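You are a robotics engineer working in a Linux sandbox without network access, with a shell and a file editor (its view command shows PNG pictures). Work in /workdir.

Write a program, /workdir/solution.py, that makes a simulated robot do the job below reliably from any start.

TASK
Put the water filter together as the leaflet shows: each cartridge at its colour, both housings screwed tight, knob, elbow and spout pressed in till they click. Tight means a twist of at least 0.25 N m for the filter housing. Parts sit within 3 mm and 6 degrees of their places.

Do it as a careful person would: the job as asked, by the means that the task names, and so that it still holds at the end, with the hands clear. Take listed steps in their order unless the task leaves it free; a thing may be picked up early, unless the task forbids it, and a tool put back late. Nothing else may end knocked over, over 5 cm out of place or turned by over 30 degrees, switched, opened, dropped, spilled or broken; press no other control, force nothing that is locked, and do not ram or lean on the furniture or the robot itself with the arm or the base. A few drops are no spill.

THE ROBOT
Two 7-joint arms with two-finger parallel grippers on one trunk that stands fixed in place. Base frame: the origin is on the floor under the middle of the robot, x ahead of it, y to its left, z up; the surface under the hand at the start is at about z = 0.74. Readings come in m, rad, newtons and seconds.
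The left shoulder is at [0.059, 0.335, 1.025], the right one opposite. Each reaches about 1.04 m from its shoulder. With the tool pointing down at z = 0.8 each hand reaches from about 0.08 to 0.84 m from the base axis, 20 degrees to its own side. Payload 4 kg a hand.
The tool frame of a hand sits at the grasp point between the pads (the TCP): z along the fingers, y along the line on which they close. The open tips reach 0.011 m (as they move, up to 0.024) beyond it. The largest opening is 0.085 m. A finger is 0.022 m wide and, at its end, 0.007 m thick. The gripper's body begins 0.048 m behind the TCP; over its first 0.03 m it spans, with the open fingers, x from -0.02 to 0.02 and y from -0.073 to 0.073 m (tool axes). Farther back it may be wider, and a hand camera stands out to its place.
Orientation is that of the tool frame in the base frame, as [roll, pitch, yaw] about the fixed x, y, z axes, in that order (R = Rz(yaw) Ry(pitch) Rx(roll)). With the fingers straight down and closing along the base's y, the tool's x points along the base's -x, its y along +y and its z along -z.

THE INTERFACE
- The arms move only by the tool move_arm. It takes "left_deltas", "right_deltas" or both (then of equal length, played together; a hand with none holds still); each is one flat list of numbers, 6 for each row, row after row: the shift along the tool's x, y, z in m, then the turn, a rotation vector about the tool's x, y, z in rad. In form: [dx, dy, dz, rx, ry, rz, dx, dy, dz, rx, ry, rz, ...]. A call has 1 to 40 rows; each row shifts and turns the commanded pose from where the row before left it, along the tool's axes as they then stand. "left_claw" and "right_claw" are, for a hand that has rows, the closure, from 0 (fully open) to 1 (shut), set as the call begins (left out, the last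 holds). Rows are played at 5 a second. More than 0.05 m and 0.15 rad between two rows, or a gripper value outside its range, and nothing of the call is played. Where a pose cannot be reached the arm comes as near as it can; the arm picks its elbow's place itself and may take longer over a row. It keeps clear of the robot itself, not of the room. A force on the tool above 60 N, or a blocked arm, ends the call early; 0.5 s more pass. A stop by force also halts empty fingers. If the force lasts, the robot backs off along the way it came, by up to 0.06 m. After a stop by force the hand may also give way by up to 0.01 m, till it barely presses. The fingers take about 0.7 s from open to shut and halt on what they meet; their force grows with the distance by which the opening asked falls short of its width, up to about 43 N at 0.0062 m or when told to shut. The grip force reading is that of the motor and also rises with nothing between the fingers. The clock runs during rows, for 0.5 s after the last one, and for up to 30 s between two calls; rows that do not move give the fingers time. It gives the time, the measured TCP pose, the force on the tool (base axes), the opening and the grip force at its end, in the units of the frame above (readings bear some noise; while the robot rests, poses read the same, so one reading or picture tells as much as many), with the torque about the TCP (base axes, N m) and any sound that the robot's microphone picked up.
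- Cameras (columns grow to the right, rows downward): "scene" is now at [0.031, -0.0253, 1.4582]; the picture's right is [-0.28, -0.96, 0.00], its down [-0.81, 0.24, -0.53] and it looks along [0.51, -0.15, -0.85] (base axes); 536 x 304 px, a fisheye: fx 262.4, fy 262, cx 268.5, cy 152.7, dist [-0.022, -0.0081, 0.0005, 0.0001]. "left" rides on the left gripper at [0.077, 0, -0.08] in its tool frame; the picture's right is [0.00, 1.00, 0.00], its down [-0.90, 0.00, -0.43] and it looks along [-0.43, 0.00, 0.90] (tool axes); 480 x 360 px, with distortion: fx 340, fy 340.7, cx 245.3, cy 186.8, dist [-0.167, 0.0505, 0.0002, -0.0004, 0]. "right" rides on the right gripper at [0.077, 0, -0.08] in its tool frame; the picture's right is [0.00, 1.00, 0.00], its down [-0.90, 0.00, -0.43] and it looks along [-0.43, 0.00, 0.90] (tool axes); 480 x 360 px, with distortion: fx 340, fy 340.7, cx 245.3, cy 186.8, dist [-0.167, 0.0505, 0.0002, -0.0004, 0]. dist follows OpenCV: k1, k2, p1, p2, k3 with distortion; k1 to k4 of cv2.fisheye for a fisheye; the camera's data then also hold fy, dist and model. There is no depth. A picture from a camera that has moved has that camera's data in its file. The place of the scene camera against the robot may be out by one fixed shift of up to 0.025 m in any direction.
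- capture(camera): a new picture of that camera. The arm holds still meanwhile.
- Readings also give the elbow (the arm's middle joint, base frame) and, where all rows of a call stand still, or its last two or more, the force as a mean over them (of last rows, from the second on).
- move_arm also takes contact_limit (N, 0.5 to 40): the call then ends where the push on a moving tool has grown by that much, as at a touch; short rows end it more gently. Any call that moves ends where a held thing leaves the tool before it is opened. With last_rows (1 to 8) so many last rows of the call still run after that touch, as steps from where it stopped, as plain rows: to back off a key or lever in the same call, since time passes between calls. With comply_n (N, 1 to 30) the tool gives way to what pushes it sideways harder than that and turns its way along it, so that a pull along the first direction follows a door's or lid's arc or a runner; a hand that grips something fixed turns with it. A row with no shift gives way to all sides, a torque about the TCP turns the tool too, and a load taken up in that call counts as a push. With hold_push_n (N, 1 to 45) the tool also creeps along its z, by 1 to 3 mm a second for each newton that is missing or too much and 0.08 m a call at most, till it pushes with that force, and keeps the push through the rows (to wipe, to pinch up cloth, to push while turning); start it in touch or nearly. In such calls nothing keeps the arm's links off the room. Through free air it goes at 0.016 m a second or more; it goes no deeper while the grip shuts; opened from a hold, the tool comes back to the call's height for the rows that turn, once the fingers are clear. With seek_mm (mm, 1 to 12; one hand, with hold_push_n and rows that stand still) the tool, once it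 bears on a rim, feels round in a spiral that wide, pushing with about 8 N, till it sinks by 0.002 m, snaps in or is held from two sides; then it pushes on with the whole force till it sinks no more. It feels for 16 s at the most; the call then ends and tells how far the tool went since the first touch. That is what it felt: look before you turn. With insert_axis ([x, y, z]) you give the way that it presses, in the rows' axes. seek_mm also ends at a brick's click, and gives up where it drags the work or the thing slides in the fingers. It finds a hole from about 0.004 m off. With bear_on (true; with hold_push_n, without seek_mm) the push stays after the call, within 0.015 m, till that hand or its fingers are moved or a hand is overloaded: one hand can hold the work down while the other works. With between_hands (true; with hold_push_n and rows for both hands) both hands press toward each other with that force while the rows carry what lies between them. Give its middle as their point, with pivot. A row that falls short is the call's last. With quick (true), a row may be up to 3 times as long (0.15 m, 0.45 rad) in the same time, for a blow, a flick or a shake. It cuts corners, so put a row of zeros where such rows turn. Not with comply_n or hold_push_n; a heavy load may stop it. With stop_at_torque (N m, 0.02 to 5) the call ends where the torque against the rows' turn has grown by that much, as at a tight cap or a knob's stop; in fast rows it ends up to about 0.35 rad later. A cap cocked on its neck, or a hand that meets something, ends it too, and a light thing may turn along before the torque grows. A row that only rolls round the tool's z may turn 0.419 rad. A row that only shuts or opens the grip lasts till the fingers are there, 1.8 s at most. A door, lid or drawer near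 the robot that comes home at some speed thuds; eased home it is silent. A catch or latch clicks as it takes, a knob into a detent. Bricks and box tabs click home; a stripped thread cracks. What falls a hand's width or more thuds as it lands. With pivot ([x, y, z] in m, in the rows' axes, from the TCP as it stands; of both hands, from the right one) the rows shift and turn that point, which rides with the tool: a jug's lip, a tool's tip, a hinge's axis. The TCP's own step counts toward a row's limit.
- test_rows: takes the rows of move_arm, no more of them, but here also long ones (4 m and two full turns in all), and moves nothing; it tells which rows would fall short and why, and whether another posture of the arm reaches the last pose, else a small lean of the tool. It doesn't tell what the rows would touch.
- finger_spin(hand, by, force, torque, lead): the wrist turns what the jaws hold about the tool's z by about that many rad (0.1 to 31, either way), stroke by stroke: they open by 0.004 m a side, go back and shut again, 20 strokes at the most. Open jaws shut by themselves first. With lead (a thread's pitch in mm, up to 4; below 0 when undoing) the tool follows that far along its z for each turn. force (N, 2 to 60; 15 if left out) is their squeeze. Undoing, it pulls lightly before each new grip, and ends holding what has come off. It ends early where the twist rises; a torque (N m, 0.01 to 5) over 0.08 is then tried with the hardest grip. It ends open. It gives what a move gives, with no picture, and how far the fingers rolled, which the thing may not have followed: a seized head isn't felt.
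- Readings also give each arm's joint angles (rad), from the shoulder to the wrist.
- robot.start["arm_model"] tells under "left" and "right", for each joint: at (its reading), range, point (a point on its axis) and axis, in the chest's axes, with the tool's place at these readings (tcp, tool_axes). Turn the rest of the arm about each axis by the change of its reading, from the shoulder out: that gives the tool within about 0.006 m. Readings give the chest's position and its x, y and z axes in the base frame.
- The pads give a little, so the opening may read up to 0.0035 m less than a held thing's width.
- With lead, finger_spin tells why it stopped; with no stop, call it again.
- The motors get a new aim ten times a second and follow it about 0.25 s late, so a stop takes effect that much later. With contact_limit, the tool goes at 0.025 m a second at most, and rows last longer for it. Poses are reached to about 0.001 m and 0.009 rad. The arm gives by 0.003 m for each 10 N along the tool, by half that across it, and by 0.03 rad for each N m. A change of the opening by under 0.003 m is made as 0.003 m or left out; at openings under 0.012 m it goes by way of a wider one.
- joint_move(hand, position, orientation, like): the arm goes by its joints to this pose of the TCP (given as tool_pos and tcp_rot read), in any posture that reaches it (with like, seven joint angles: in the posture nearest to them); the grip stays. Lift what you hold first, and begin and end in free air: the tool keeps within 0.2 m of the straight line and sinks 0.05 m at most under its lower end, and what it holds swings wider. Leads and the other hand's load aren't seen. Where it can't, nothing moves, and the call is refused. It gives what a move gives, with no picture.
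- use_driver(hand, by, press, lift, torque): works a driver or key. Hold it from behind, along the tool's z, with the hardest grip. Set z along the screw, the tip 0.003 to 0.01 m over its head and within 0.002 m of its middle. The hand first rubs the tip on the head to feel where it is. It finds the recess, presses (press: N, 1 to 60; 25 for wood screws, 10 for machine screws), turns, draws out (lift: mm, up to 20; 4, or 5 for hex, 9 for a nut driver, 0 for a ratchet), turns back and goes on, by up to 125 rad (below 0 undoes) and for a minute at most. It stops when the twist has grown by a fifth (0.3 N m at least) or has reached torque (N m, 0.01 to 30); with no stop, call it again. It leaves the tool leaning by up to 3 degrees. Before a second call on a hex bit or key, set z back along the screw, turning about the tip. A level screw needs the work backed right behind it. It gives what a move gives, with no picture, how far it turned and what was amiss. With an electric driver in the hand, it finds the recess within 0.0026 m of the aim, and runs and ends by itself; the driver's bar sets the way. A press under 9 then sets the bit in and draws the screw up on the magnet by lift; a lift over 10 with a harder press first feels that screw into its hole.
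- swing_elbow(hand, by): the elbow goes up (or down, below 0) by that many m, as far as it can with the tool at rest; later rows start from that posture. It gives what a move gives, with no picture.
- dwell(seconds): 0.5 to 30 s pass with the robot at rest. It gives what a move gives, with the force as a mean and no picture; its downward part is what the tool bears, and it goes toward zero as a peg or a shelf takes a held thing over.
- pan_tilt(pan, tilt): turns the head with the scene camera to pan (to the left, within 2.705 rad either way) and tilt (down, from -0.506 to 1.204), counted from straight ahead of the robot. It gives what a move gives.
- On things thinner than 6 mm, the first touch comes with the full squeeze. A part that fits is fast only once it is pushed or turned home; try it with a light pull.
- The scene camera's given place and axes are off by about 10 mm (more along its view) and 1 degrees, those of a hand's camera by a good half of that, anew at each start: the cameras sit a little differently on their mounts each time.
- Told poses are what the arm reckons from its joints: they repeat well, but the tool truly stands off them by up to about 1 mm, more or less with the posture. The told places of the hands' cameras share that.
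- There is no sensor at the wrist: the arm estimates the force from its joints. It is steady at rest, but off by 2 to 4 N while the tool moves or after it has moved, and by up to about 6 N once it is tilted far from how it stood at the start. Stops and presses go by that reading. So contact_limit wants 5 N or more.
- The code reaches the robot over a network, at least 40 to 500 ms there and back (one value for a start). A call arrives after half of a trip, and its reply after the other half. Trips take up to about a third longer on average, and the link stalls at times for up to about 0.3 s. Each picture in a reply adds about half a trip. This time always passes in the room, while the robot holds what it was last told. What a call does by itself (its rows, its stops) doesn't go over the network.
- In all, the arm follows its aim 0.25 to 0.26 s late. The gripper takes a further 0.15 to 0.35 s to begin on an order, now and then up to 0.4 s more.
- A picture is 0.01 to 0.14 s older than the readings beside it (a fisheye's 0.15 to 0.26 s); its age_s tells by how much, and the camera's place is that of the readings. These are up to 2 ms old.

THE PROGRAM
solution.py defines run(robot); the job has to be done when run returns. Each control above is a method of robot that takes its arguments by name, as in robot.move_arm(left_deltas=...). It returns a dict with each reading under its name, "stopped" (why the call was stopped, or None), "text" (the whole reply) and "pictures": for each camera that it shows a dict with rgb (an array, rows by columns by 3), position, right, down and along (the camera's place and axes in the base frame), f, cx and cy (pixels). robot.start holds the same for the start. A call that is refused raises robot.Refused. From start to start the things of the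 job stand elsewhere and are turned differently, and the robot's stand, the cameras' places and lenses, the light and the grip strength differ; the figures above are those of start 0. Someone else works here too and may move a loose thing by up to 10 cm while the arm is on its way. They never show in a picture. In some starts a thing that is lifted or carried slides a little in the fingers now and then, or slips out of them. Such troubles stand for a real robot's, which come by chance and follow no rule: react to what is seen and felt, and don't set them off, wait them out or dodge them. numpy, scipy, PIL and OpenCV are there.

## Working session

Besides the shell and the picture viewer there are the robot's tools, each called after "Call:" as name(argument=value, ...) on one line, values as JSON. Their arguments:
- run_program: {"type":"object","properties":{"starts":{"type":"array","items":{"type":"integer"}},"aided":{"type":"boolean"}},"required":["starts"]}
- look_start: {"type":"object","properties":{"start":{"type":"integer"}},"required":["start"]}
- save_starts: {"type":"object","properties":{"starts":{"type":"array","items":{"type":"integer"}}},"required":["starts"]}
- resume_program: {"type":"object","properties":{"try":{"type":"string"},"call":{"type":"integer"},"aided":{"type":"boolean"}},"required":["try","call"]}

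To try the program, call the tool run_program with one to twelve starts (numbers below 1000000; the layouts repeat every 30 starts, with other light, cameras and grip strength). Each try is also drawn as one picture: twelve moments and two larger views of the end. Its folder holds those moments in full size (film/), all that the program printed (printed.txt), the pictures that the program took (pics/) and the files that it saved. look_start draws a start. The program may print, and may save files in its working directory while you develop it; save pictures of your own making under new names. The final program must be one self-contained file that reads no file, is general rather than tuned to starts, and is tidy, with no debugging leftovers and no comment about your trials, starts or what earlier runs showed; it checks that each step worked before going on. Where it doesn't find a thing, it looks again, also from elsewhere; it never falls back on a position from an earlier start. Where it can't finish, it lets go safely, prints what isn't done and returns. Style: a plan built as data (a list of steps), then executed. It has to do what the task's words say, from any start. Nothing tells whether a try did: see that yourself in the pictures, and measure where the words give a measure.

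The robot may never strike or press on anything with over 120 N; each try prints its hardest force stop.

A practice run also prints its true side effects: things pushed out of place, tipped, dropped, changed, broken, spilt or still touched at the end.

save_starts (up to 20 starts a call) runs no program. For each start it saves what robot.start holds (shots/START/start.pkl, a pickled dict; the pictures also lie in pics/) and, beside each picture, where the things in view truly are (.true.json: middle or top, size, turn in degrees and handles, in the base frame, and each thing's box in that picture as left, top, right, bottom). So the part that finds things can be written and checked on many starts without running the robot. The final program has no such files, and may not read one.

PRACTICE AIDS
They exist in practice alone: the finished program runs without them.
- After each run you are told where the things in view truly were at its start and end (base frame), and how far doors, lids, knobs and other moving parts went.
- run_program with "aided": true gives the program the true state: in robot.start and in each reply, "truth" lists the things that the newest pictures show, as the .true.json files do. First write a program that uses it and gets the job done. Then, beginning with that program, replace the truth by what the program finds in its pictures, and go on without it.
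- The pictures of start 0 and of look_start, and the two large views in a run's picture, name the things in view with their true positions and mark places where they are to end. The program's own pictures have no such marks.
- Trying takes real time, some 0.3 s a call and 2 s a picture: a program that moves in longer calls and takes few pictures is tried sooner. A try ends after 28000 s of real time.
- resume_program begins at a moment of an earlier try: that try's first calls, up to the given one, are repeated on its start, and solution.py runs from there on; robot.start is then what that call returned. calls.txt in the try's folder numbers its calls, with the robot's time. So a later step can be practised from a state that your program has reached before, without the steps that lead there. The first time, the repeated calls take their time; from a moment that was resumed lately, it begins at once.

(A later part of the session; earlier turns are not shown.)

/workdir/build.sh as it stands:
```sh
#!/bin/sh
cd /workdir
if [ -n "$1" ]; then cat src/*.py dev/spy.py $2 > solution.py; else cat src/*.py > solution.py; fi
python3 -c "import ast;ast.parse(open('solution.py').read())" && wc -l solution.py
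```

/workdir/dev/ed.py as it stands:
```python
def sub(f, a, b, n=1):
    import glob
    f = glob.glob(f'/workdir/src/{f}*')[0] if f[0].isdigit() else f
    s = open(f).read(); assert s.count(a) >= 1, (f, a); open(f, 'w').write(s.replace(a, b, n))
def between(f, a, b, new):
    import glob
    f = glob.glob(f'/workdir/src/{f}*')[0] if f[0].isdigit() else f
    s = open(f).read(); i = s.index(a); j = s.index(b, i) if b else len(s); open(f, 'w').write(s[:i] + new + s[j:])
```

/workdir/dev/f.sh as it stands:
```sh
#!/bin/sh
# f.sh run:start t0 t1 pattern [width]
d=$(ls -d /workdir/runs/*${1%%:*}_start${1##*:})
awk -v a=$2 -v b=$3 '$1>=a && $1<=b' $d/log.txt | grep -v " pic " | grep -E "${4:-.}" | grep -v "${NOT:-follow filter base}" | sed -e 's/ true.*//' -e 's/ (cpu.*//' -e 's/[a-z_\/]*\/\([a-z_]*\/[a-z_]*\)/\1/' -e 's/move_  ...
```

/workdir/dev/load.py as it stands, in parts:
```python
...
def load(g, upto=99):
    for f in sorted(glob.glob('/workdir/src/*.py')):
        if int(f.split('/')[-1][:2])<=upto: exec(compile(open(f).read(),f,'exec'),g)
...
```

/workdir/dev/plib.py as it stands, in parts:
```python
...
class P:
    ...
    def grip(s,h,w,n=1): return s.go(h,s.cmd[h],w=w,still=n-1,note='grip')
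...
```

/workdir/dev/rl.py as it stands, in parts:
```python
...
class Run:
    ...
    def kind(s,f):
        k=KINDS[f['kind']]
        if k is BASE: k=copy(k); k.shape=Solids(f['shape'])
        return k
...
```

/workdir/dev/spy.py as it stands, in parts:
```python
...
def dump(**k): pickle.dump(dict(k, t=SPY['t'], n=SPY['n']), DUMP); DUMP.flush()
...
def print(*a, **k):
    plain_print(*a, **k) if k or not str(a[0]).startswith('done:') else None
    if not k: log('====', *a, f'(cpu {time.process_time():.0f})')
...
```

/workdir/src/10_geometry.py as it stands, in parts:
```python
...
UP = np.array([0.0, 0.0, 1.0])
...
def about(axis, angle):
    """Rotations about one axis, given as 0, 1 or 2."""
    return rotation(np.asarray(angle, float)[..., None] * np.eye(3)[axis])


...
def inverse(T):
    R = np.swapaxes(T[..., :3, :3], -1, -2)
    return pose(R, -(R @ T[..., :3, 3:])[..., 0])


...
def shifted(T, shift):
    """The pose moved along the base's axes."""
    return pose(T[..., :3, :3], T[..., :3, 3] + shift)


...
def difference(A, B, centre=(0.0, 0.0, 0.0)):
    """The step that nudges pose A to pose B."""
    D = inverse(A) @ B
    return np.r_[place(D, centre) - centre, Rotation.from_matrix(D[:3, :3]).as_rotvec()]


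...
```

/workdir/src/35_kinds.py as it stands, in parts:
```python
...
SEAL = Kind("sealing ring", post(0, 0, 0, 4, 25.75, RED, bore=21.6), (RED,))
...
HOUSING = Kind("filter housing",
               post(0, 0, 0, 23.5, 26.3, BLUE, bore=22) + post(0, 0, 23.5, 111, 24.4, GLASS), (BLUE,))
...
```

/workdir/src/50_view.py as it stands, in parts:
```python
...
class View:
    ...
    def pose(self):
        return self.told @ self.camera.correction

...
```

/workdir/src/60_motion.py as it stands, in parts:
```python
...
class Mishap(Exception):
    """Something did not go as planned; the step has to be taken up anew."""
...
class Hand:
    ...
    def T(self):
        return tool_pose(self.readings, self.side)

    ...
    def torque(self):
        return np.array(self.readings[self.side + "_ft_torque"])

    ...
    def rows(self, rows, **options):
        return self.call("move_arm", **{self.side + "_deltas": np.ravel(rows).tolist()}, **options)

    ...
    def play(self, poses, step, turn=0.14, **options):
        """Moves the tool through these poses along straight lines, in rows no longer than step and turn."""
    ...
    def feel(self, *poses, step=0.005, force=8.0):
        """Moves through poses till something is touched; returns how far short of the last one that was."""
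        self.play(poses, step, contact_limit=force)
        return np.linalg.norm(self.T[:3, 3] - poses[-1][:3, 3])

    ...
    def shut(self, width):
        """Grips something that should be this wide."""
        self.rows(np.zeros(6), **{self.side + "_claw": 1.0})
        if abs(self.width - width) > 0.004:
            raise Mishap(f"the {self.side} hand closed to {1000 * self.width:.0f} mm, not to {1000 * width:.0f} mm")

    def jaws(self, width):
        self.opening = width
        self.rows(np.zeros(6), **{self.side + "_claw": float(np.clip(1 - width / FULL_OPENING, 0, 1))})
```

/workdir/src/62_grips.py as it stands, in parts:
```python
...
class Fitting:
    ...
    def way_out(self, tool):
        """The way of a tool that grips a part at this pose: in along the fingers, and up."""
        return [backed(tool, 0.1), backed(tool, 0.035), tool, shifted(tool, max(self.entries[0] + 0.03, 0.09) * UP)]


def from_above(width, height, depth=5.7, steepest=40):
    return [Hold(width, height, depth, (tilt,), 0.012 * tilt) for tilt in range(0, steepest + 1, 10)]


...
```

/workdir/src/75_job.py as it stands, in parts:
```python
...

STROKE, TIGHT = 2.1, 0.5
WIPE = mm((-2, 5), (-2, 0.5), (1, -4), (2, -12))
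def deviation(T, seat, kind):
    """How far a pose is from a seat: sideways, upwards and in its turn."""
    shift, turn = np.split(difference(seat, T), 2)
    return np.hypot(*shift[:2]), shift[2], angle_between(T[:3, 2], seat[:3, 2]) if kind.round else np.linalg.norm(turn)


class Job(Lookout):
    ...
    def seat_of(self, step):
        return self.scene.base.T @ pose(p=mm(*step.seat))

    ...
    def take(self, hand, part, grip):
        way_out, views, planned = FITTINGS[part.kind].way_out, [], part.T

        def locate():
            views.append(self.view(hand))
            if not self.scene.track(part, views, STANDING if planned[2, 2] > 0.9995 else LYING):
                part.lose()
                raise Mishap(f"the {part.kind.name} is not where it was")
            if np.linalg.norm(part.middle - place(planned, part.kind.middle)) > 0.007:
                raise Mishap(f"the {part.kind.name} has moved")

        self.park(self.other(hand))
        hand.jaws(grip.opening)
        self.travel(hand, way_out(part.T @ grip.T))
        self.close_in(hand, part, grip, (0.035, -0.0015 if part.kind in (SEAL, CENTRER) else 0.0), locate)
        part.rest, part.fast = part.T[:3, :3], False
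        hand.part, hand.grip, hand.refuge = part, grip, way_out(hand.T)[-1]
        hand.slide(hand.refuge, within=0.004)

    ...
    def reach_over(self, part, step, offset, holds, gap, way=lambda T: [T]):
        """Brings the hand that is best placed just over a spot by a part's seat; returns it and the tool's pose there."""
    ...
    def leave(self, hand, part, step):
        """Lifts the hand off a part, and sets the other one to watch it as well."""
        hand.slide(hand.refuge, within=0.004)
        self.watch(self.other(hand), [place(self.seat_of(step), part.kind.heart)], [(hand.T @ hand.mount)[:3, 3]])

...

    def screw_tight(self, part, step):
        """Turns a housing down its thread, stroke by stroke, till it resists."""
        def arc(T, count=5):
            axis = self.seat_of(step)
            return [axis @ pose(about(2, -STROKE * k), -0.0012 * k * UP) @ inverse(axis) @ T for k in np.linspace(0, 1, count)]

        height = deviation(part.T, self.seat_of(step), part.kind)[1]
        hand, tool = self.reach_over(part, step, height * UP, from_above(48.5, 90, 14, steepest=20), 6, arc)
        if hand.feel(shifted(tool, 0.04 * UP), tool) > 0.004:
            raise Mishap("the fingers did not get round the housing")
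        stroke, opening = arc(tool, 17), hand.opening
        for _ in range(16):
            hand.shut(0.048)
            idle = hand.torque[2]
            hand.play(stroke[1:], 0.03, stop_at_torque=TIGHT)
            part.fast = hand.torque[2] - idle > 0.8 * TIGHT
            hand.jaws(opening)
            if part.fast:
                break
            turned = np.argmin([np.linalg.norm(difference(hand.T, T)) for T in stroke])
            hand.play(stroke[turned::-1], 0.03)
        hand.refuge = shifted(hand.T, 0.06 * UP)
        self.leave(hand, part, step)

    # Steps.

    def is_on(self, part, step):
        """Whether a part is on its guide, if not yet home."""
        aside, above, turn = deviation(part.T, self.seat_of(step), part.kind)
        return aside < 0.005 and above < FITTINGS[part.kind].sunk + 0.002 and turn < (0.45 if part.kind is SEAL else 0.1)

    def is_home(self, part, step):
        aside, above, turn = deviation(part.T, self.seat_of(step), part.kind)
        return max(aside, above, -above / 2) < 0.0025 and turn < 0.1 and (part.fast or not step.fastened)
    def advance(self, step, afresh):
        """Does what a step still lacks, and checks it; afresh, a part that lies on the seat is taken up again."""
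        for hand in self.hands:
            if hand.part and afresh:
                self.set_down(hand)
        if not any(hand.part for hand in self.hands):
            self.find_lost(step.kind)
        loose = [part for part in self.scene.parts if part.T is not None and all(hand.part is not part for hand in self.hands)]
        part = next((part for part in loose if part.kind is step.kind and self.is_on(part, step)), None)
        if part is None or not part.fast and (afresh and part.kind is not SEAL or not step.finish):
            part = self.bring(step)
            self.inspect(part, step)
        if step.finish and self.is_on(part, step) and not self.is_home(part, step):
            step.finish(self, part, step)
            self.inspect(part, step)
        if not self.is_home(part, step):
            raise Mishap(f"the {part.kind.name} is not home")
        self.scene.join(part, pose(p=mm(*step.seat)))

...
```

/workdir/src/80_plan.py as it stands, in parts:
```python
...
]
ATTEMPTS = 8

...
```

```bash
cd /workdir/dev; cat ed.py; cat > /tmp/e1.py <<'EOF'
from ed import *
between('75', '    def screw_tight(self, part, step):', '    # Steps.', '''    def screw_tight(self, part, step):
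        """Turns a housing down its thread, stroke by stroke, till it bears a firm twist."""
        def turned(T, angle):
            axis = self.seat_of(step)
            return axis @ pose(about(2, -angle), -0.0005 * angle * UP) @ inverse(axis) @ T

        def arc(T, count=5):
            return [turned(T, angle) for angle in np.linspace(0, STROKE, count)]

        height = deviation(part.T, self.seat_of(step), part.kind)[1]
        hand, tool = self.reach_over(part, step, height * UP, from_above(48.5, 90, 14, steepest=20), 6, arc)
        if hand.feel(shifted(tool, 0.04 * UP), tool) > 0.004:
            raise Mishap("the fingers did not get round the housing")
        stroke, opening = arc(tool, 17), hand.opening
        for _ in range(16):
            idle = hand.torque[2]
            hand.shut(0.048)
            stuck = hand.play(stroke[1:], 0.03, stop_at_torque=TWIST)["stopped"]
            for _ in range(12 if stuck else 0):
                if idle - hand.torque[2] > 1.3 * TWIST:
                    break
                hand.rows(difference(hand.T, turned(hand.T, 0.012)))
            loaded = hand.torque[2]
            hand.jaws(opening)
            part.fast = bool(stuck) and hand.torque[2] - loaded > 0.75 * TWIST
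            if part.fast:
                break
            done = np.argmin([np.linalg.norm(difference(hand.T, T)) for T in stroke])
            hand.play(stroke[done::-1], 0.03)
        hand.refuge = shifted(hand.T, 0.06 * UP)
        self.leave(hand, part, step)

''')
sub('75', 'STROKE, TIGHT = 2.1, 0.5', 'STROKE, TWIST = 2.1, 0.5')
sub('75', '''        part.rest, part.fast = part.T[:3, :3], False
        hand.part, hand.grip, hand.refuge = part, grip, way_out(hand.T)[-1]
''', '''        if hand.feel(shifted(hand.T, 0.015 * UP), force=12.0) > 0.006:
            hand.jaws(grip.opening)
            raise Mishap(f"the {part.kind.name} is held fast")
        part.rest, part.fast = part.T[:3, :3], False
        hand.part, hand.grip, hand.refuge = part, grip, way_out(part.T @ grip.T)[-1]
''')
sub('75', "(afresh and part.kind is not SEAL or not step.finish)", "(afresh and part.kind not in (SEAL, HOUSING) or not step.finish)")
sub('80', 'ATTEMPTS = 8', 'ATTEMPTS = 10')
EOF
python3 /tmp/e1.py; cd ..; ./build.sh dev
```

```text
def sub(f, a, b, n=1):
    import glob
    f = glob.glob(f'/workdir/src/{f}*')[0] if f[0].isdigit() else f
    s = open(f).read(); assert s.count(a) >= 1, (f, a); open(f, 'w').write(s.replace(a, b, n))
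def between(f, a, b, new):
    import glob
    f = glob.glob(f'/workdir/src/{f}*')[0] if f[0].isdigit() else f
    s = open(f).read(); i = s.index(a); j = s.index(b, i) if b else len(s); open(f, 'w').write(s[:i] + new + s[j:])
2120 solution.pyTraceback (most recent call last):
  File "/tmp/e1.py", line 1, in <module>
    from ed import *
ModuleNotFoundError: No module named 'ed'
```

```bash
cd /workdir/dev; python3 - < /tmp/e1.py; cd ..; ./build.sh dev; grep -n "held fast" solution.py
```

```text
2131 solution.py
1726:            raise Mishap(f"the {part.kind.name} is held fast")
```

Call:
run_program(starts=[120,125,126,128,129,133,134,135], aided=true)

```text
start 120: the program ran to its end; ended at 309 s after 126 calls; force stops 0; side effects: none; picture: runs/018_start120/film.png
truly, at the start (base frame, m): sealing ring middle [0.551, 0.265, 0.761], turned -90.0 degrees; pleated cartridge middle [0.636, 0.18, 0.798], turned -90.0 degrees; centring ring middle [0.715, 0.182, 0.756], turned -145.0 degrees; sealing ring middle [0.551, 0.18, 0.761], turned -90.0 degrees; resin cartridge middle [0.7, 0.266, 0.798], turned 177.0 degrees; centring ring middle [0.471, 0.261, 0.744], turned 160.0 degrees; filter housing middle [0.765, -0.171, 0.777], turned 170.0 degrees; filter housing middle [0.736, -0.255, 0.777], turned -123.0 degrees; swan neck spout middle [0.626, -0.2, 0.817], turned -90.0 degrees; inlet elbow middle [0.571, -0.169, 0.76], turned 39.0 degrees; valve knob middle [0.489, -0.262, 0.756], turned -42.0 degrees; filter base middle [0.661, 0.01, 0.784], turned -90.0 degrees; filter parts board middle [0.641, 0.01, 0.754], turned -90.0 degrees
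truly, at the end (base frame, m): sealing ring middle [0.553, 0.266, 0.761], turned -88.0 degrees; pleated cartridge middle [0.636, 0.18, 0.798], turned -90.0 degrees; centring ring middle [0.715, 0.182, 0.756], turned -145.0 degrees; sealing ring middle [0.551, 0.18, 0.761], turned -90.0 degrees; resin cartridge middle [0.7, 0.266, 0.798], turned 177.0 degrees; centring ring middle [0.471, 0.261, 0.744], turned 160.0 degrees; filter housing middle [0.764, -0.171, 0.777], turned 170.0 degrees; filter housing middle [0.736, -0.255, 0.777], turned -123.0 degrees; swan neck spout middle [0.625, -0.202, 0.816], turned -89.0 degrees; inlet elbow middle [0.571, -0.169, 0.76], turned 39.0 degrees; valve knob middle [0.489, -0.262, 0.756], turned -42.0 degrees
sealing ring round the white boss: the left hand closed to 0 mm, not to 6 mm
sealing ring round the white boss: the left hand closed to 0 mm, not to 6 mm
sealing ring round the white boss: the left hand closed to 0 mm, not to 6 mm
sealing ring round the white boss: the left hand closed to 0 mm, not to 6 mm
sealing ring round the white boss: the left hand closed to 0 mm, not to 6 mm
sealing ring round the white boss: the left hand closed to 0 mm, not to 6 mm
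sealing ring round the white boss: the left hand closed to 0 mm, not to 6 mm
sealing ring round the white boss: the left hand closed to 0 mm, not to 6 mm
sealing ring round the white boss: the left hand closed to 0 mm, not to 6 mm
sealing ring round the white boss: the left hand closed to 0 mm, not to 6 mm
not done: sealing ring round the white boss
not done: sealing ring round the orange boss
not done: pleated cartridge on the white boss
not done: resin cartridge on the orange boss
not done: centring ring on the pleated cartridge
not done: centring ring on the resin cartridge
not done: housing screwed over the pleated cartridge
not done: housing screwed over the resin cartridge
not done: knob clicked onto the valve
not done: elbow clicked into the blue port
not done: spout clicked into the chrome port
end 308.7 calls 126 pics 36 cpu 55

start 125: the program ran to its end; ended at 1654 s after 672 calls; force stops 0; side effects: none; picture: runs/018_start125/film.png
truly, at the start (base frame, m): sealing ring middle [0.749, -0.315, 0.761], turned 90.0 degrees; pleated cartridge middle [0.619, -0.257, 0.798], turned 99.0 degrees; centring ring middle [0.535, -0.292, 0.756], turned -166.0 degrees; sealing ring middle [0.749, -0.23, 0.761], turned 90.0 degrees; resin cartridge middle [0.641, -0.318, 0.798], turned 162.0 degrees; centring ring middle [0.742, -0.027, 0.756], turned -60.0 degrees; filter housing middle [0.574, 0.115, 0.808], turned 90.0 degrees; filter housing middle [0.486, 0.229, 0.772], turned 45.0 degrees; swan neck spout middle [0.674, 0.15, 0.817], turned 90.0 degrees; inlet elbow middle [0.717, 0.12, 0.76], turned -120.0 degrees; valve knob middle [0.775, 0.205, 0.762], turned -31.0 degrees; teal t-shirt middle [0.543, -0.528, 0.776],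 its own corners (two of the hem, then the upper outer ends) [[0.539, -0.449, 0.745], [0.547, -0.521, 0.745], [0.445, -0.577, 0.745], [0.62, -0.473, 0.745]], the middle of its top edge [0.52, -0.612, 0.749], 21% lying open; ironing tray middle [0.534, -0.525, 0.755], turned 180.0 degrees; water filter leaflet middle [0.396, -0.067, 0.873], turned 89.0 degrees; filter base middle [0.639, -0.06, 0.784], turned 90.0 degrees; filter parts board middle [0.659, -0.06, 0.754], turned 90.0 degrees
truly, at the end (base frame, m): sealing ring middle [0.628, -0.104, 0.786], turned 131.0 degrees; pleated cartridge middle [0.628, -0.104, 0.844], turned 101.0 degrees; centring ring middle [0.628, -0.104, 0.884], turned -178.0 degrees; sealing ring middle [0.628, -0.014, 0.786], turned 119.0 degrees; resin cartridge middle [0.628, -0.014, 0.844], turned 165.0 degrees; centring ring middle [0.628, -0.014, 0.884], turned -36.0 degrees; filter housing middle [0.628, -0.104, 0.844], turned 78.0 degrees; filter housing middle [0.628, -0.014, 0.844], turned 33.0 degrees; swan neck spout middle [0.618, 0.068, 0.85], turned 94.0 degrees; inlet elbow middle [0.628, -0.172, 0.808], turned 88.0 degrees; valve knob middle [0.667, 0.046, 0.8], turned -54.0 degrees; teal t-shirt middle [0.543, -0.528, 0.776], its own corners (two of the hem, then the upper outer ends) [[0.539, -0.449, 0.745], [0.547, -0.521, 0.745], [0.445, -0.577, 0.745], [0.62, -0.473, 0.745]], the middle of its top edge [0.52, -0.612, 0.749], 21% lying open; ironing tray middle [0.534, -0.525, 0.755], turned 180.0 degrees
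centring ring on the pleated cartridge: the centring ring did not go in
centring ring on the pleated cartridge: the centring ring is not home
housing screwed over the resin cartridge: the filter housing did not go in
elbow clicked into the blue port: the left hand met something on its way to the inlet elbow
spout clicked into the chrome port: the swan neck spout is held fast
end 1653.9 calls 672 pics 189 cpu 288

start 126: the program ran to its end; ended at 1539 s after 713 calls; force stops 0; side effects: none; picture: runs/018_start126/film.png
truly, at the start (base frame, m): sealing ring middle [0.749, -0.165, 0.761], turned 90.0 degrees; pleated cartridge middle [0.664, -0.08, 0.798], turned 90.0 degrees; centring ring middle [0.499, -0.217, 0.744], turned 23.0 degrees; sealing ring middle [0.749, -0.08, 0.761], turned 90.0 degrees; resin cartridge middle [0.689, -0.133, 0.798], turned 80.0 degrees; centring ring middle [0.844, -0.195, 0.744], turned -134.0 degrees; filter housing middle [0.574, 0.265, 0.808], turned 90.0 degrees; filter housing middle [0.539, 0.346, 0.777], turned 172.0 degrees; swan neck spout middle [0.674, 0.3, 0.817], turned 90.0 degrees; inlet elbow middle [0.721, 0.258, 0.76], turned -1.0 degrees; valve knob middle [0.823, 0.365, 0.75], turned 1.0 degrees; water filter leaflet middle [0.389, 0.073, 0.873], turned 90.0 degrees; teal t-shirt middle [0.543, -0.378, 0.776], its own corners (two of the hem, then the upper outer ends) [[0.539, -0.299, 0.745], [0.547, -0.371, 0.745], [0.445, -0.427, 0.745], [0.62, -0.323, 0.745]], the middle of its top edge [0.52, -0.462, 0.749], 21% lying open; ironing tray middle [0.534, -0.375, 0.755], turned 180.0 degrees; filter base middle [0.639, 0.09, 0.784], turned 90.0 degrees; filter parts board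 middle [0.659, 0.09, 0.754], turned 90.0 degrees
truly, at the end (base frame, m): sealing ring middle [0.616, 0.052, 0.786], turned 99.0 degrees; pleated cartridge middle [0.616, 0.053, 0.844], turned 80.0 degrees; centring ring middle [0.617, 0.052, 0.885], turned 39.0 degrees; resin cartridge middle [0.625, 0.142, 0.844], turned 63.0 degrees; centring ring middle [0.626, 0.142, 0.884], turned -100.0 degrees; filter housing middle [0.616, 0.053, 0.844], turned 98.0 degrees; filter housing middle [0.626, 0.142, 0.844], turned -24.0 degrees; swan neck spout middle [0.668, 0.304, 0.816], turned 99.0 degrees; inlet elbow middle [0.609, -0.015, 0.808], turned 87.0 degrees; valve knob middle [0.672, 0.198, 0.8], turned -126.0 degrees; teal t-shirt middle [0.543, -0.378, 0.776], its own corners (two of the hem, then the upper outer ends) [[0.539, -0.299, 0.745], [0.547, -0.371, 0.745], [0.445, -0.427, 0.745], [0.62, -0.323, 0.745]], the middle of its top edge [0.52, -0.462, 0.749], 21% lying open; ironing tray middle [0.534, -0.375, 0.755], turned 180.0 degrees
sealing ring round the orange boss: the right hand closed to 0 mm, not to 6 mm
sealing ring round the orange boss: the sealing ring has moved
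sealing ring round the orange boss: the right hand closed to 0 mm, not to 6 mm
sealing ring round the orange boss: the right hand closed to 0 mm, not to 6 mm
sealing ring round the orange boss: the sealing ring has moved
centring ring on the resin cartridge: the centring ring is not home
elbow clicked into the blue port: the inlet elbow slipped out of the fingers
elbow clicked into the blue port: the inlet elbow is held fast
elbow clicked into the blue port: the inlet elbow is held fast
elbow clicked into the blue port: the inlet elbow is held fast
elbow clicked into the blue port: the inlet elbow is held fast
elbow clicked into the blue port: the inlet elbow is held fast
elbow clicked into the blue port: the inlet elbow is held fast
elbow clicked into the blue port: the inlet elbow is held fast
elbow clicked into the blue port: the inlet elbow is held fast
elbow clicked into the blue port: the inlet elbow is held fast
not done: elbow clicked into the blue port
not done: spout clicked into the chrome port
end 1538.8 calls 713 pics 187 cpu 256

start 128: the program ran to its end; ended at 2300 s after 990 calls; force stops 0; side effects: none; picture: runs/018_start128/film.png
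truly, at the start (base frame, m): sealing ring middle [0.601, 0.215, 0.761], turned -90.0 degrees; pleated cartridge middle [0.731, 0.137, 0.798], turned -70.0 degrees; centring ring middle [0.8, 0.237, 0.756], turned -53.0 degrees; sealing ring middle [0.601, 0.13, 0.761], turned -90.0 degrees; resin cartridge middle [0.686, 0.215, 0.798], turned -90.0 degrees; centring ring middle [0.486, -0.109, 0.744], turned 101.0 degrees; filter housing middle [0.75, -0.216, 0.777], turned -114.0 degrees; filter housing middle [0.867, -0.327, 0.772], turned -88.0 degrees; swan neck spout middle [0.676, -0.25, 0.817], turned -90.0 degrees; inlet elbow middle [0.636, -0.226, 0.76], turned -71.0 degrees; valve knob middle [0.575, -0.265, 0.762], turned -1.0 degrees; filter base middle [0.711, -0.04, 0.784], turned -90.0 degrees; filter parts board middle [0.691, -0.04, 0.754], turned -90.0 degrees
truly, at the end (base frame, m): sealing ring middle [0.735, -0.04, 0.786], turned -162.0 degrees; pleated cartridge middle [0.736, -0.039, 0.844], turned -45.0 degrees; centring ring middle [0.736, -0.04, 0.884], turned -83.0 degrees; sealing ring middle [0.741, -0.13, 0.786], turned -103.0 degrees; resin cartridge middle [0.742, -0.129, 0.844], turned -100.0 degrees; centring ring middle [0.742, -0.129, 0.884], turned -5.0 degrees; filter housing middle [0.735, -0.039, 0.844], turned 45.0 degrees; filter housing middle [0.741, -0.129, 0.844], turned 77.0 degrees; swan neck spout middle [0.754, -0.21, 0.85], turned -87.0 degrees; inlet elbow middle [0.731, 0.028, 0.808], turned -86.0 degrees; valve knob middle [0.705, -0.192, 0.8], turned -1.0 degrees
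centring ring on the pleated cartridge: the centring ring is not home
centring ring on the pleated cartridge: the centring ring is not home
centring ring on the pleated cartridge: the centring ring is not home
centring ring on the pleated cartridge: the centring ring is not home
centring ring on the resin cartridge: the centring ring did not go in
centring ring on the resin cartridge: the centring ring is not home
housing screwed over the pleated cartridge: the filter housing cannot be made out in the fingers
housing screwed over the pleated cartridge: the filter housing cannot be made out in the fingers
elbow clicked into the blue port: the inlet elbow slipped out of the fingers
elbow clicked into the blue port: the right hand met something on its way to the inlet elbow
elbow clicked into the blue port: the inlet elbow has shifted in the fingers
elbow clicked into the blue port: the inlet elbow has moved
elbow clicked into the blue port: the inlet elbow is not where it was
spout clicked into the chrome port: the swan neck spout has moved
end 2299.7 calls 990 pics 290 cpu 417

start 129: the program ran to its end; ended at 1666 s after 767 calls; force stops 0; side effects: none; picture: runs/018_start129/film.png
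truly, at the start (base frame, m): sealing ring middle [0.749, -0.265, 0.761], turned 90.0 degrees; pleated cartridge middle [0.673, -0.208, 0.798], turned 121.0 degrees; centring ring middle [0.498, -0.307, 0.744], turned -129.0 degrees; sealing ring middle [0.749, -0.18, 0.761], turned 90.0 degrees; resin cartridge middle [0.637, -0.271, 0.798], turned 69.0 degrees; centring ring middle [0.77, -0.078, 0.756], turned 143.0 degrees; filter housing middle [0.565, 0.165, 0.777], turned -97.0 degrees; filter housing middle [0.583, 0.284, 0.777], turned 83.0 degrees; swan neck spout middle [0.674, 0.2, 0.817], turned 90.0 degrees; inlet elbow middle [0.725, 0.21, 0.76], turned 155.0 degrees; valve knob middle [0.776, 0.277, 0.762], turned -62.0 degrees; water filter leaflet middle [0.38, -0.018, 0.873], turned 90.0 degrees; filter base middle [0.639, -0.01, 0.784], turned 90.0 degrees; filter parts board middle [0.659, -0.01, 0.754], turned 90.0 degrees; teal t-shirt middle [0.543, -0.478, 0.776], its own corners (two of the hem, then the upper outer ends) [[0.539, -0.399, 0.745], [0.547, -0.471, 0.745], [0.445, -0.527, 0.745], [0.62, -0.423, 0.745]], the middle of its top edge [0.52, -0.562, 0.749], 21% lying open
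truly, at the end (base frame, m): sealing ring middle [0.629, -0.055, 0.786], turned 133.0 degrees; pleated cartridge middle [0.63, -0.055, 0.844], turned 126.0 degrees; centring ring middle [0.63, -0.055, 0.885], turned -6.0 degrees; sealing ring middle [0.632, 0.035, 0.786], turned 148.0 degrees; resin cartridge middle [0.632, 0.035, 0.844], turned 47.0 degrees; centring ring middle [0.632, 0.035, 0.884], turned 174.0 degrees; filter housing middle [0.629, -0.054, 0.844], turned 175.0 degrees; filter housing middle [0.631, 0.036, 0.844], turned 13.0 degrees; swan neck spout middle [0.667, 0.203, 0.816], turned 99.0 degrees; inlet elbow middle [0.629, -0.122, 0.808], turned 97.0 degrees; valve knob middle [0.673, 0.095, 0.8], turned -86.0 degrees; teal t-shirt middle [0.543, -0.478, 0.776], its own corners (two of the hem, then the upper outer ends) [[0.539, -0.399, 0.745], [0.547, -0.471, 0.745], [0.445, -0.527, 0.745], [0.62, -0.423, 0.745]], the middle of its top edge [0.52, -0.562, 0.749], 21% lying open; ironing tray middle [0.534, -0.475, 0.755], turned 180.0 degrees
housing screwed over the pleated cartridge: the filter housing is not home
elbow clicked into the blue port: the inlet elbow slipped out of the fingers
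elbow clicked into the blue port: the inlet elbow is not home
elbow clicked into the blue port: the inlet elbow is held fast
elbow clicked into the blue port: the inlet elbow is held fast
elbow clicked into the blue port: the inlet elbow is held fast
elbow clicked into the blue port: the inlet elbow is held fast
elbow clicked into the blue port: the inlet elbow is held fast
elbow clicked into the blue port: the inlet elbow is held fast
elbow clicked into the blue port: the inlet elbow is held fast
elbow clicked into the blue port: the inlet elbow is held fast
not done: elbow clicked into the blue port
not done: spout clicked into the chrome port
end 1666.2 calls 767 pics 189 cpu 270

start 133: the program ran to its end; ended at 1705 s after 804 calls; force stops 0; side effects: none; picture: runs/018_start133/film.png
truly, at the start (base frame, m): sealing ring middle [0.749, -0.315, 0.761], turned 90.0 degrees; pleated cartridge middle [0.674, -0.249, 0.798], turned -151.0 degrees; centring ring middle [0.822, -0.392, 0.744], turned 103.0 degrees; sealing ring middle [0.749, -0.23, 0.761], turned 90.0 degrees; resin cartridge middle [0.616, -0.303, 0.798], turned -72.0 degrees; centring ring middle [0.557, -0.298, 0.756], turned -77.0 degrees; filter housing middle [0.574, 0.115, 0.808], turned 90.0 degrees; filter housing middle [0.532, 0.19, 0.776], turned 55.0 degrees; swan neck spout middle [0.674, 0.15, 0.817], turned 90.0 degrees; inlet elbow middle [0.825, 0.115, 0.748], turned 127.0 degrees; valve knob middle [0.723, 0.214, 0.762], turned 58.0 degrees; water filter leaflet middle [0.394, -0.06, 0.873], turned 90.0 degrees; filter base middle [0.639, -0.06, 0.784], turned 90.0 degrees; teal t-shirt middle [0.543, -0.528, 0.776], its own corners (two of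 the hem, then the upper outer ends) [[0.539, -0.449, 0.745], [0.547, -0.521, 0.745], [0.445, -0.577, 0.745], [0.62, -0.473, 0.745]], the middle of its top edge [0.52, -0.612, 0.749], 21% lying open; filter parts board middle [0.659, -0.06, 0.754], turned 90.0 degrees; ironing tray middle [0.534, -0.525, 0.755], turned 180.0 degrees
truly, at the end (base frame, m): sealing ring middle [0.618, -0.102, 0.786], turned 129.0 degrees; pleated cartridge middle [0.618, -0.101, 0.844], turned -130.0 degrees; centring ring middle [0.619, -0.101, 0.884], turned 117.0 degrees; sealing ring middle [0.623, -0.011, 0.786], turned 97.0 degrees; resin cartridge middle [0.623, -0.012, 0.844], turned -84.0 degrees; centring ring middle [0.623, -0.012, 0.885], turned -43.0 degrees; filter housing middle [0.618, -0.101, 0.844], turned 50.0 degrees; filter housing middle [0.623, -0.012, 0.844], turned 42.0 degrees; swan neck spout middle [0.67, 0.153, 0.816], turned 99.0 degrees; inlet elbow middle [0.614, -0.169, 0.808], turned 82.0 degrees; valve knob middle [0.666, 0.046, 0.8], turned 0.0 degrees; teal t-shirt middle [0.543, -0.528, 0.776], its own corners (two of the hem, then the upper outer ends) [[0.539, -0.449, 0.745], [0.547, -0.521, 0.745], [0.445, -0.577, 0.745], [0.62, -0.473, 0.745]], the middle of its top edge [0.52, -0.612, 0.749], 21% lying open; ironing tray middle [0.534, -0.525, 0.755], turned 180.0 degrees
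centring ring on the resin cartridge: the centring ring is not home
knob clicked onto the valve: the valve knob has moved
knob clicked onto the valve: there is no way to grip the valve knob
elbow clicked into the blue port: the left hand met something on its way to the inlet elbow
elbow clicked into the blue port: the left hand met something on its way to the inlet elbow
elbow clicked into the blue port: the left hand met something on its way to the inlet elbow
elbow clicked into the blue port: the inlet elbow is not home
elbow clicked into the blue port: the inlet elbow is held fast
elbow clicked into the blue port: the inlet elbow is held fast
elbow clicked into the blue port: the inlet elbow is held fast
elbow clicked into the blue port: the inlet elbow is held fast
elbow clicked into the blue port: the inlet elbow is held fast
elbow clicked into the blue port: the inlet elbow is held fast
not done: elbow clicked into the blue port
not done: spout clicked into the chrome port
end 1704.5 calls 804 pics 224 cpu 303

start 134: the program ran to its end; ended at 1584 s after 661 calls; force stops 0; side effects: none; picture: runs/018_start134/film.png
truly, at the start (base frame, m): sealing ring middle [0.749, -0.265, 0.761], turned 90.0 degrees; pleated cartridge middle [0.65, -0.208, 0.798], turned -65.0 degrees; centring ring middle [0.562, -0.301, 0.756], turned -174.0 degrees; sealing ring middle [0.749, -0.18, 0.761], turned 90.0 degrees; resin cartridge middle [0.639, -0.301, 0.798], turned -35.0 degrees; centring ring middle [0.801, 0.05, 0.755], turned 44.0 degrees; filter housing middle [0.568, 0.175, 0.777], turned 149.0 degrees; filter housing middle [0.545, 0.28, 0.776], turned 161.0 degrees; swan neck spout middle [0.674, 0.2, 0.817], turned 90.0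 degrees; inlet elbow middle [0.754, 0.172, 0.776], turned 90.0 degrees; valve knob middle [0.718, 0.242, 0.762], turned 12.0 degrees; water filter leaflet middle [0.395, -0.014, 0.873], turned 90.0 degrees; teal t-shirt middle [0.543, -0.478, 0.776], its own corners (two of the hem, then the upper outer ends) [[0.539, -0.399, 0.745], [0.547, -0.471, 0.745], [0.445, -0.527, 0.745], [0.62, -0.423, 0.745]], the middle of its top edge [0.52, -0.562, 0.749], 21% lying open; ironing tray middle [0.534, -0.475, 0.755], turned 180.0 degrees; filter base middle [0.639, -0.01, 0.784], turned 90.0 degrees
truly, at the end (base frame, m): pleated cartridge middle [0.616, -0.054, 0.844], turned -69.0 degrees; centring ring middle [0.616, -0.054, 0.884], turned 122.0 degrees; resin cartridge middle [0.626, 0.035, 0.844], turned -64.0 degrees; centring ring middle [0.627, 0.035, 0.884], turned -60.0 degrees; filter housing middle [0.627, 0.035, 0.844], turned 0.0 degrees; filter housing middle [0.616, -0.054, 0.844], turned -33.0 degrees; swan neck spout middle [0.669, 0.203, 0.816], turned 99.0 degrees; inlet elbow middle [0.755, 0.173, 0.776], turned 88.0 degrees; valve knob middle [0.718, 0.242, 0.762], turned 12.0 degrees; teal t-shirt middle [0.543, -0.478, 0.776], its own corners (two of the hem, then the upper outer ends) [[0.539, -0.399, 0.745], [0.547, -0.471, 0.745], [0.445, -0.527, 0.745], [0.62, -0.423, 0.745]], the middle of its top edge [0.52, -0.562, 0.749], 21% lying open; ironing tray middle [0.534, -0.475, 0.755], turned 180.0 degrees
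housing screwed over the pleated cartridge: the filter housing is not home
knob clicked onto the valve: the left hand met something on its way to the valve knob
knob clicked onto the valve: the left hand closed to 33 mm, not to 25 mm
knob clicked onto the valve: the left hand closed to 33 mm, not to 25 mm
knob clicked onto the valve: the left hand closed to 32 mm, not to 25 mm
knob clicked onto the valve: the left hand closed to 32 mm, not to 25 mm
knob clicked onto the valve: the valve knob is not where it was
knob clicked onto the valve: the valve knob was not found
knob clicked onto the valve: the left hand closed to 33 mm, not to 25 mm
knob clicked onto the valve: the valve knob is not where it was
knob clicked onto the valve: the left hand closed to 33 mm, not to 25 mm
not done: knob clicked onto the valve
not done: elbow clicked into the blue port
not done: spout clicked into the chrome port
end 1584.1 calls 661 pics 179 cpu 232

start 135: the program ran to its end; ended at 1128 s after 393 calls; force stops 0; side effects: none; picture: runs/018_start135/film.png
truly, at the start (base frame, m): sealing ring middle [0.749, -0.265, 0.761], turned 90.0 degrees; pleated cartridge middle [0.672, -0.213, 0.798], turned -88.0 degrees; centring ring middle [0.614, -0.195, 0.756], turned 6.0 degrees; sealing ring middle [0.749, -0.18, 0.761], turned 90.0 degrees; resin cartridge middle [0.689, -0.28, 0.798], turned -100.0 degrees; centring ring middle [0.872, -0.149, 0.744], turned 132.0 degrees; filter housing middle [0.574, 0.165, 0.808], turned 90.0 degrees; filter housing middle [0.586, 0.28, 0.776], turned -179.0 degrees; swan neck spout middle [0.674, 0.2, 0.817], turned 90.0 degrees; inlet elbow middle [0.831, 0.212, 0.748], turned -89.0 degrees; valve knob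 middle [0.734, 0.277, 0.762], turned 121.0 degrees; water filter leaflet middle [0.39, -0.025, 0.873], turned 89.0 degrees; filter base middle [0.639, -0.01, 0.784], turned 90.0 degrees; filter parts board middle [0.659, -0.01, 0.754], turned 90.0 degrees; teal t-shirt middle [0.543, -0.478, 0.776], its own corners (two of the hem, then the upper outer ends) [[0.539, -0.399, 0.745], [0.547, -0.471, 0.745], [0.445, -0.527, 0.745], [0.62, -0.423, 0.745]], the middle of its top edge [0.52, -0.562, 0.749], 21% lying open; ironing tray middle [0.534, -0.475, 0.755], turned 180.0 degrees
truly, at the end (base frame, m): sealing ring middle [0.628, -0.055, 0.786], turned 116.0 degrees; pleated cartridge middle [0.633, -0.16, 0.769], turned -99.0 degrees; centring ring middle [0.614, -0.195, 0.756], turned 6.0 degrees; sealing ring middle [0.627, 0.035, 0.786], turned 108.0 degrees; resin cartridge middle [0.689, -0.28, 0.798], turned -100.0 degrees; centring ring middle [0.872, -0.149, 0.744], turned 132.0 degrees; filter housing middle [0.574, 0.165, 0.808], turned 90.0 degrees; filter housing middle [0.586, 0.28, 0.776], turned -179.0 degrees; swan neck spout middle [0.675, 0.202, 0.816], turned 91.0 degrees; teal t-shirt middle [0.543, -0.478, 0.776], its own corners (two of the hem, then the upper outer ends) [[0.539, -0.399, 0.745], [0.547, -0.471, 0.745], [0.445, -0.527, 0.745], [0.62, -0.423, 0.745]], the middle of its top edge [0.52, -0.562, 0.749], 21% lying open; ironing tray middle [0.534, -0.475, 0.755], turned 180.0 degrees
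pleated cartridge on the white boss: the pleated cartridge has moved
pleated cartridge on the white boss: the pleated cartridge is not where it was
pleated cartridge on the white boss: the pleated cartridge was not found
pleated cartridge on the white boss: the pleated cartridge was not found
pleated cartridge on the white boss: there is no way to grip the pleated cartridge
pleated cartridge on the white boss: the pleated cartridge was not found
pleated cartridge on the white boss: the pleated cartridge was not found
pleated cartridge on the white boss: the pleated cartridge was not found
pleated cartridge on the white boss: the pleated cartridge was not found
pleated cartridge on the white boss: the pleated cartridge was not found
not done: pleated cartridge on the white boss
not done: resin cartridge on the orange boss
not done: centring ring on the pleated cartridge
not done: centring ring on the resin cartridge
not done: housing screwed over the pleated cartridge
not done: housing screwed over the resin cartridge
not done: knob clicked onto the valve
not done: elbow clicked into the blue port
not done: spout clicked into the chrome port
end 1128.3 calls 393 pics 173 cpu 123
```

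```bash
cd /workdir; dev/f.sh 018:120 150 215 "take|====" 170 | head -40
```

```text
 153.5 # 39 feel L 13 c8 | p -251.1 -130.6 80.2 | F -1.1 1.1 -0.2 | w 21.8 g0 
 153.5 sealing ring locate [17, 18] share 0.86 n 281 moved 0.2 0.1 -0.1 0.2deg ERR 0.5 -0.6 2.0 tilt 0.2/0
 156.8 # 41 feel L 8 c8 | p -250.8 -132.1 43.3 | F 0.5 1.3 -0.7 | w 21.8 g0 
 158.2 # 42 close_in/shut L 1 left_claw=1 | p -250.8 -131.9 43.7 | F 0.6 1.3 -0.4 | w 0.0 g39 
 158.2 ==== sealing ring round the white boss: the left hand closed to 0 mm, not to 6 mm
 163.9 # 45 take/jaws L 1 left_claw=0.75 | p -251.5 -131.9 143.8 | F 0.4 1.1 -0.1 | w 22.1 g0 
 164.9 # 46 travel/swing L joint | p -251.4 -131.0 145.1 | F 1.5 0.7 -0.1 | w 22.1 g0 
 164.9 sealing ring locate [19] share 0.92 n 139 moved 0.2 0.2 0.1 0.5deg ERR 0.7 -0.4 2.2 tilt 0.1/0
 169.3 # 48 feel L 14 c8 | p -250.9 -130.7 78.5 | F 0.3 -0.4 1.8 | w 22.1 g0 
 169.3 sealing ring locate [19, 20] share 0.86 n 278 moved -0.1 -0.2 -0.5 0.2deg ERR 0.6 -0.6 1.7 tilt 0.3/0
 172.7 # 50 feel L 8 c8 | p -253.0 -131.0 43.8 | F 0.0 2.2 2.5 | w 22.1 g0 
 174.3 # 51 close_in/shut L 1 left_claw=1 | p -252.7 -131.1 43.8 | F -0.2 2.5 2.6 | w 0.0 g38 
 174.3 ==== sealing ring round the white boss: the left hand closed to 0 mm, not to 6 mm
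 180.2 # 54 take/jaws L 1 left_claw=0.75 | p -251.0 -131.3 145.1 | F 0.3 0.3 -0.6 | w 22.1 g0 
 181.2 # 55 travel/swing L joint | p -251.2 -130.5 144.2 | F -0.8 -0.3 0.7 | w 22.1 g0 
 181.2 sealing ring locate [21] share 0.91 n 138 moved 0.6 0.2 0.3 0.0deg ERR 0.2 -0.4 1.9 tilt 0.3/0
 185.4 # 57 feel L 13 c8 | p -251.5 -130.6 78.9 | F -0.5 0.0 0.6 | w 22.1 g0 
 185.4 sealing ring locate [21, 22] share 0.87 n 283 moved -0.0 -0.1 0.0 0.2deg ERR 0.2 -0.5 1.9 tilt 0.5/0
 188.8 # 59 feel L 8 c8 | p -251.8 -130.3 43.5 | F -0.3 2.5 0.1 | w 22.1 g0 
 190.3 # 60 close_in/shut L 1 left_claw=1 | p -251.8 -130.4 43.9 | F -0.1 2.2 0.3 | w 0.0 g38 
 190.3 ==== sealing ring round the white boss: the left hand closed to 0 mm, not to 6 mm
 196.1 # 63 take/jaws L 1 left_claw=0.75 | p -251.5 -131.2 144.3 | F -1.3 0.9 0.7 | w 22.1 g0 
 197.6 # 64 travel/swing L joint | p -254.8 -85.2 144.3 | F -0.5 0.4 1.3 | w 22.1 g0 
 197.6 sealing ring locate [23] share 0.95 n 149 moved 0.8 1.0 0.4 0.0deg ERR 0.1 -0.5 2.3 tilt 0.4/0
 201.8 # 66 feel L 13 c8 | p -256.4 -85.1 78.6 | F 0.4 0.4 1.2 | w 22.1 g0 
 201.8 sealing ring locate [23, 24] share 0.91 n 297 moved 0.0 -0.2 -0.3 0.3deg ERR 0.1 -0.7 2.0 tilt 0.4/0
 205.0 # 68 feel L 8 c8 | p -256.1 -84.9 44.0 | F 0.3 0.3 0.8 | w 22.1 g0 
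 206.4 # 69 close_in/shut L 1 left_claw=1 | p -256.3 -84.8 44.2 | F 0.4 0.5 0.7 | w 0.0 g39 
 206.4 ==== sealing ring round the white boss: the left hand closed to 0 mm, not to 6 mm
 212.2 # 72 take/jaws L 1 left_claw=0.75 | p -255.3 -84.7 144.7 | F 1.0 0.4 -0.2 | w 22.1 g0 
 213.3 # 73 travel/swing L joint | p -255.0 -85.1 144.3 | F -0.5 0.4 0.4 | w 22.1 g0 
 213.3 sealing ring locate [25] share 0.96 n 152 moved 0.3 0.3 0.1 0.0deg ERR 0.4 -0.4 2.1 tilt 0.3/0
```

```bash
cd /workdir; for k in 125 126 128 129 133 134; do echo "-- $k"; grep "====" runs/018_start$k/log.txt | sed -e 's/(cpu.*//' -e 's/==== //' -e 's/ clicked[^:]*//' -e 's/ screwed over the//' -e 's/ on the//' -e 's/ round the//' -e 's/ cartridge//g' | cut -c1-80 | grep -E "done:" | grep -v "not done" | awk '{printf "%s ", $1}'; echo; done
```

```text
-- 125
205.8 257.5 308.2 358.6 546.2 602.6 853.4 1250.8 1320.9 1519.7 1637.2 
-- 126
166.4 266.1 311.4 359.1 423.9 557.9 753.1 1085.6 1178.9 
-- 128
184.4 228.8 287.1 353.7 658.6 858.5 1279.3 1537.0 1614.4 2213.2 2283.6 
-- 129
172.1 219.4 265.3 318.1 379.2 438.9 832.6 1100.6 1217.9 
-- 133
272.8 313.5 360.3 401.7 461.4 572.1 827.7 1165.9 1301.6 
-- 134
275.0 310.5 363.7 408.7 473.4 564.3 930.2 1225.0 
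```

```bash
cd /workdir; for k in 120 125 126 128 129 133 134 135; do echo "-- $k base z: $(grep 'follow filter base' runs/018_start$k/log.txt | head -1 | sed 's/.*ERR//;s/tilt.*//')"; grep -E "follow sealing ring.*locate.*, |close_in/shut" runs/018_start$k/log.txt | head -6 | sed -e 's/.*ERR\(.*\) tilt.*/   E\1/' -e 's/.*shut \(.\).*| p\([^|]*\)|.*| w\(.*\)/ \1 p\2 w\3/' | paste - - ; done
```

```text
-- 120 base z: 
   E 0.5 -0.6 2.0	 L p -250.8 -131.9 43.7  w 0.0 g39  
   E 0.6 -0.6 1.7	 L p -252.7 -131.1 43.8  w 0.0 g38  
   E 0.2 -0.5 1.9	 L p -251.8 -130.4 43.9  w 0.0 g38  
-- 125 base z:  -0.7 -0.8 -0.3 
   E -0.7 -0.4 -0.4	 R p -256.8 -88.1 43.4  w 6.8 g45  
   E -0.8 -0.4 -0.4	 R p -173.7 -88.4 43.3  w 6.8 g45  
 R p -196.8 20.7 87.8  w 34.0 g44  	 R p -257.8 -2.0 89.8  w 33.6 g44  
-- 126 base z:  0.5 -0.7 0.3 
   E -0.1 -1.0 0.4	 R p -260.4 -88.8 43.4  w 6.8 g48  
   E -0.4 -1.7 0.3	 R p -160.8 -88.9 43.7  w 0.0 g39  
   E -0.7 -1.7 1.1	 R p -172.7 -89.2 42.1  w 0.0 g39  
-- 128 base z:  -0.5 0.2 0.7 
   E 0.7 -0.3 0.8	 L p -255.1 -131.6 43.4  w 6.7 g56  
   E -0.7 -0.2 0.3	 R p -157.9 -129.5 41.7  w 6.7 g56  
 L p -182.4 21.8 89.1  w 33.5 g56  	 L p -262.0 -27.9 82.1  w 34.0 g56  
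-- 129 base z:  0.4 0.7 -0.3 
   E 0.5 0.8 -0.0	 R p -255.7 -88.4 44.0  w 6.4 g42  
   E 0.5 0.6 0.1	 R p -163.6 -88.1 43.9  w 6.8 g43  
 R p -199.1 -34.4 88.8  w 33.6 g42  	 R p -260.2 1.9 88.8  w 33.6 g43  
-- 133 base z:  -0.5 -0.4 0.5 
   E -1.0 0.1 -0.0	 R p -255.8 -87.1 42.5  w 6.4 g46  
   E -1.2 0.1 -0.1	 R p -164.9 -87.2 43.5  w 6.8 g47  
 R p -187.9 -34.0 87.1  w 34.0 g46  	 R p -243.7 21.6 89.1  w 33.5 g46  
-- 134 base z:  0.4 -0.5 0.7 
   E 0.6 -0.4 -0.0	 R p -253.9 -88.1 42.0  w 6.5 g53  
   E 0.7 -0.2 -0.3	 R p -170.1 -91.4 42.8  w 6.8 g53  
 R p -198.9 -14.5 87.6  w 34.0 g54  	 R p -293.6 -0.3 87.6  w 34.0 g53  
-- 135 base z:  -0.5 1.1 0.9 
   E -0.3 1.5 0.2	 R p -246.0 -89.5 43.6  w 6.4 g51  
   E -0.5 1.6 -0.1	 R p -164.9 -86.9 42.4  w 6.7 g51  
```

```bash
cd /workdir; dev/f.sh 018:126 166 245 "locate|shut|====|feel|find" 150 | head -40; python3 - <<'EOF'
import pickle
f=open('/workdir/runs/018_start120/dump.pkl','rb')
while True:
    try: d=pickle.load(f)
    except EOFError: break
    if d['what']=='scene': print(d['B'][:3,3], d['D'][:3,3])
EOF
```

```text
 166.4 ==== done: sealing ring round the white boss
 176.6 sealing ring locate [25] share 0.91 n 128 moved 0.3 -0.7 -0.1 0.0deg ERR -0.6 -1.6 0.4 tilt 0.1/0
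 180.2 # 61 feel R 13 c8 | p -162.7 -89.6 80.5 | F 0.8 0.5 -0.4 | w 22.0 g0 
 180.2 sealing ring locate [25, 26] share 0.86 n 263 moved 0.2 -0.1 -0.1 0.1deg ERR -0.4 -1.7 0.3 tilt 0.2/0
 183.1 # 63 feel R 8 c8 | p -160.8 -88.8 43.2 | F 0.6 1.1 -1.2 | w 22.0 g0 
 184.5 # 64 close_in/shut R 1 right_claw=1 | p -160.8 -88.9 43.7 | F 0.6 0.5 -0.7 | w 0.0 g39 
 184.5 ==== sealing ring round the orange boss: the right hand closed to 0 mm, not to 6 mm
 190.1 sealing ring locate [27] share 0.10 n 14 moved -0.1 -4.0 -0.3 0.0deg ERR 2.5 9.3 3.0 tilt 0.2/9
 190.1 sealing ring locate [27] share 0.89 n 132 moved -3.5 -14.8 -1.2 12.8deg ERR -0.9 -1.4 2.1 tilt 0.7/9
 190.1 ==== sealing ring round the orange boss: the sealing ring has moved
 194.3 sealing ring locate [28] share 0.83 n 114 moved -0.0 -0.3 -0.2 0.3deg ERR -0.9 -1.7 1.9 tilt 0.9/9
 198.2 # 73 feel R 14 c8 | p -173.1 -86.1 77.4 | F 2.3 -0.5 -0.1 | w 22.0 g0 
 198.2 sealing ring locate [28, 29] share 0.75 n 185 moved 0.2 0.0 -0.8 0.9deg ERR -0.7 -1.7 1.1 tilt 1.2/9
 201.0 # 75 feel R 8 c8 | p -171.7 -89.3 42.8 | F 0.5 1.8 -1.2 | w 22.0 g0 
 202.4 # 76 close_in/shut R 1 right_claw=1 | p -172.7 -89.2 42.1 | F 1.6 2.2 -1.2 | w 0.0 g39 
 202.4 ==== sealing ring round the orange boss: the right hand closed to 0 mm, not to 6 mm
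 208.1 sealing ring locate [30] share 0.81 n 108 moved 3.5 5.4 0.7 2.1deg ERR -1.2 -2.3 1.8 tilt 1.4/9
 211.9 # 82 feel R 14 c8 | p -167.9 -89.8 78.7 | F 2.0 -0.1 -1.4 | w 22.0 g0 
 211.9 sealing ring locate [30, 31] share 0.73 n 197 moved 0.2 0.3 -1.0 0.7deg ERR -1.0 -2.0 0.8 tilt 1.7/9
 214.8 # 84 feel R 8 c8 | p -166.5 -93.3 42.4 | F -0.3 0.1 -0.7 | w 22.0 g0 
 216.8 # 85 close_in/shut R 1 right_claw=1 | p -164.8 -92.6 43.7 | F 0.9 -0.8 0.1 | w 0.0 g40 STOP 1
 216.8 ==== sealing ring round the orange boss: the right hand closed to 0 mm, not to 6 mm
 223.6 sealing ring locate [32] share 0.04 n 4 moved -0.6 -0.4 -0.2 0.0deg ERR -1.6 -2.4 0.7 tilt 1.7/9
 223.6 sealing ring locate [32] share 0.46 n 54 moved 23.1 4.3 -1.5 16.1deg ERR -0.9 -1.7 -0.7 tilt 1.3/10
 223.6 ==== sealing ring round the orange boss: the sealing ring has moved
 231.4 sealing ring locate [33] share 0.97 n 159 moved -0.1 0.8 1.3 0.7deg ERR -1.0 -0.9 0.6 tilt 1.5/10
 235.1 # 94 feel R 13 c8 | p -196.2 -121.5 76.7 | F 2.0 -1.1 -1.1 | w 22.0 g0 
 235.1 sealing ring locate [33, 34] share 0.88 n 299 moved 0.3 0.1 0.5 1.5deg ERR -0.7 -0.8 1.2 tilt 1.8/10
 238.0 # 96 feel R 8 c8 | p -196.3 -129.1 41.6 | F 1.4 0.4 -0.4 | w 22.0 g0 
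 239.5 # 97 close_in/shut R 1 right_claw=1 | p -195.9 -129.2 41.8 | F 0.9 0.1 -1.1 | w 5.3 g46 
 240.7 # 98 feel R 3 c12 | p -196.1 -128.7 56.9 | F 1.2 1.2 -1.1 | w 5.3 g46 
[0.66079365 0.01102322 0.74194822] [0.6608671  0.01125685 0.74194822]
```

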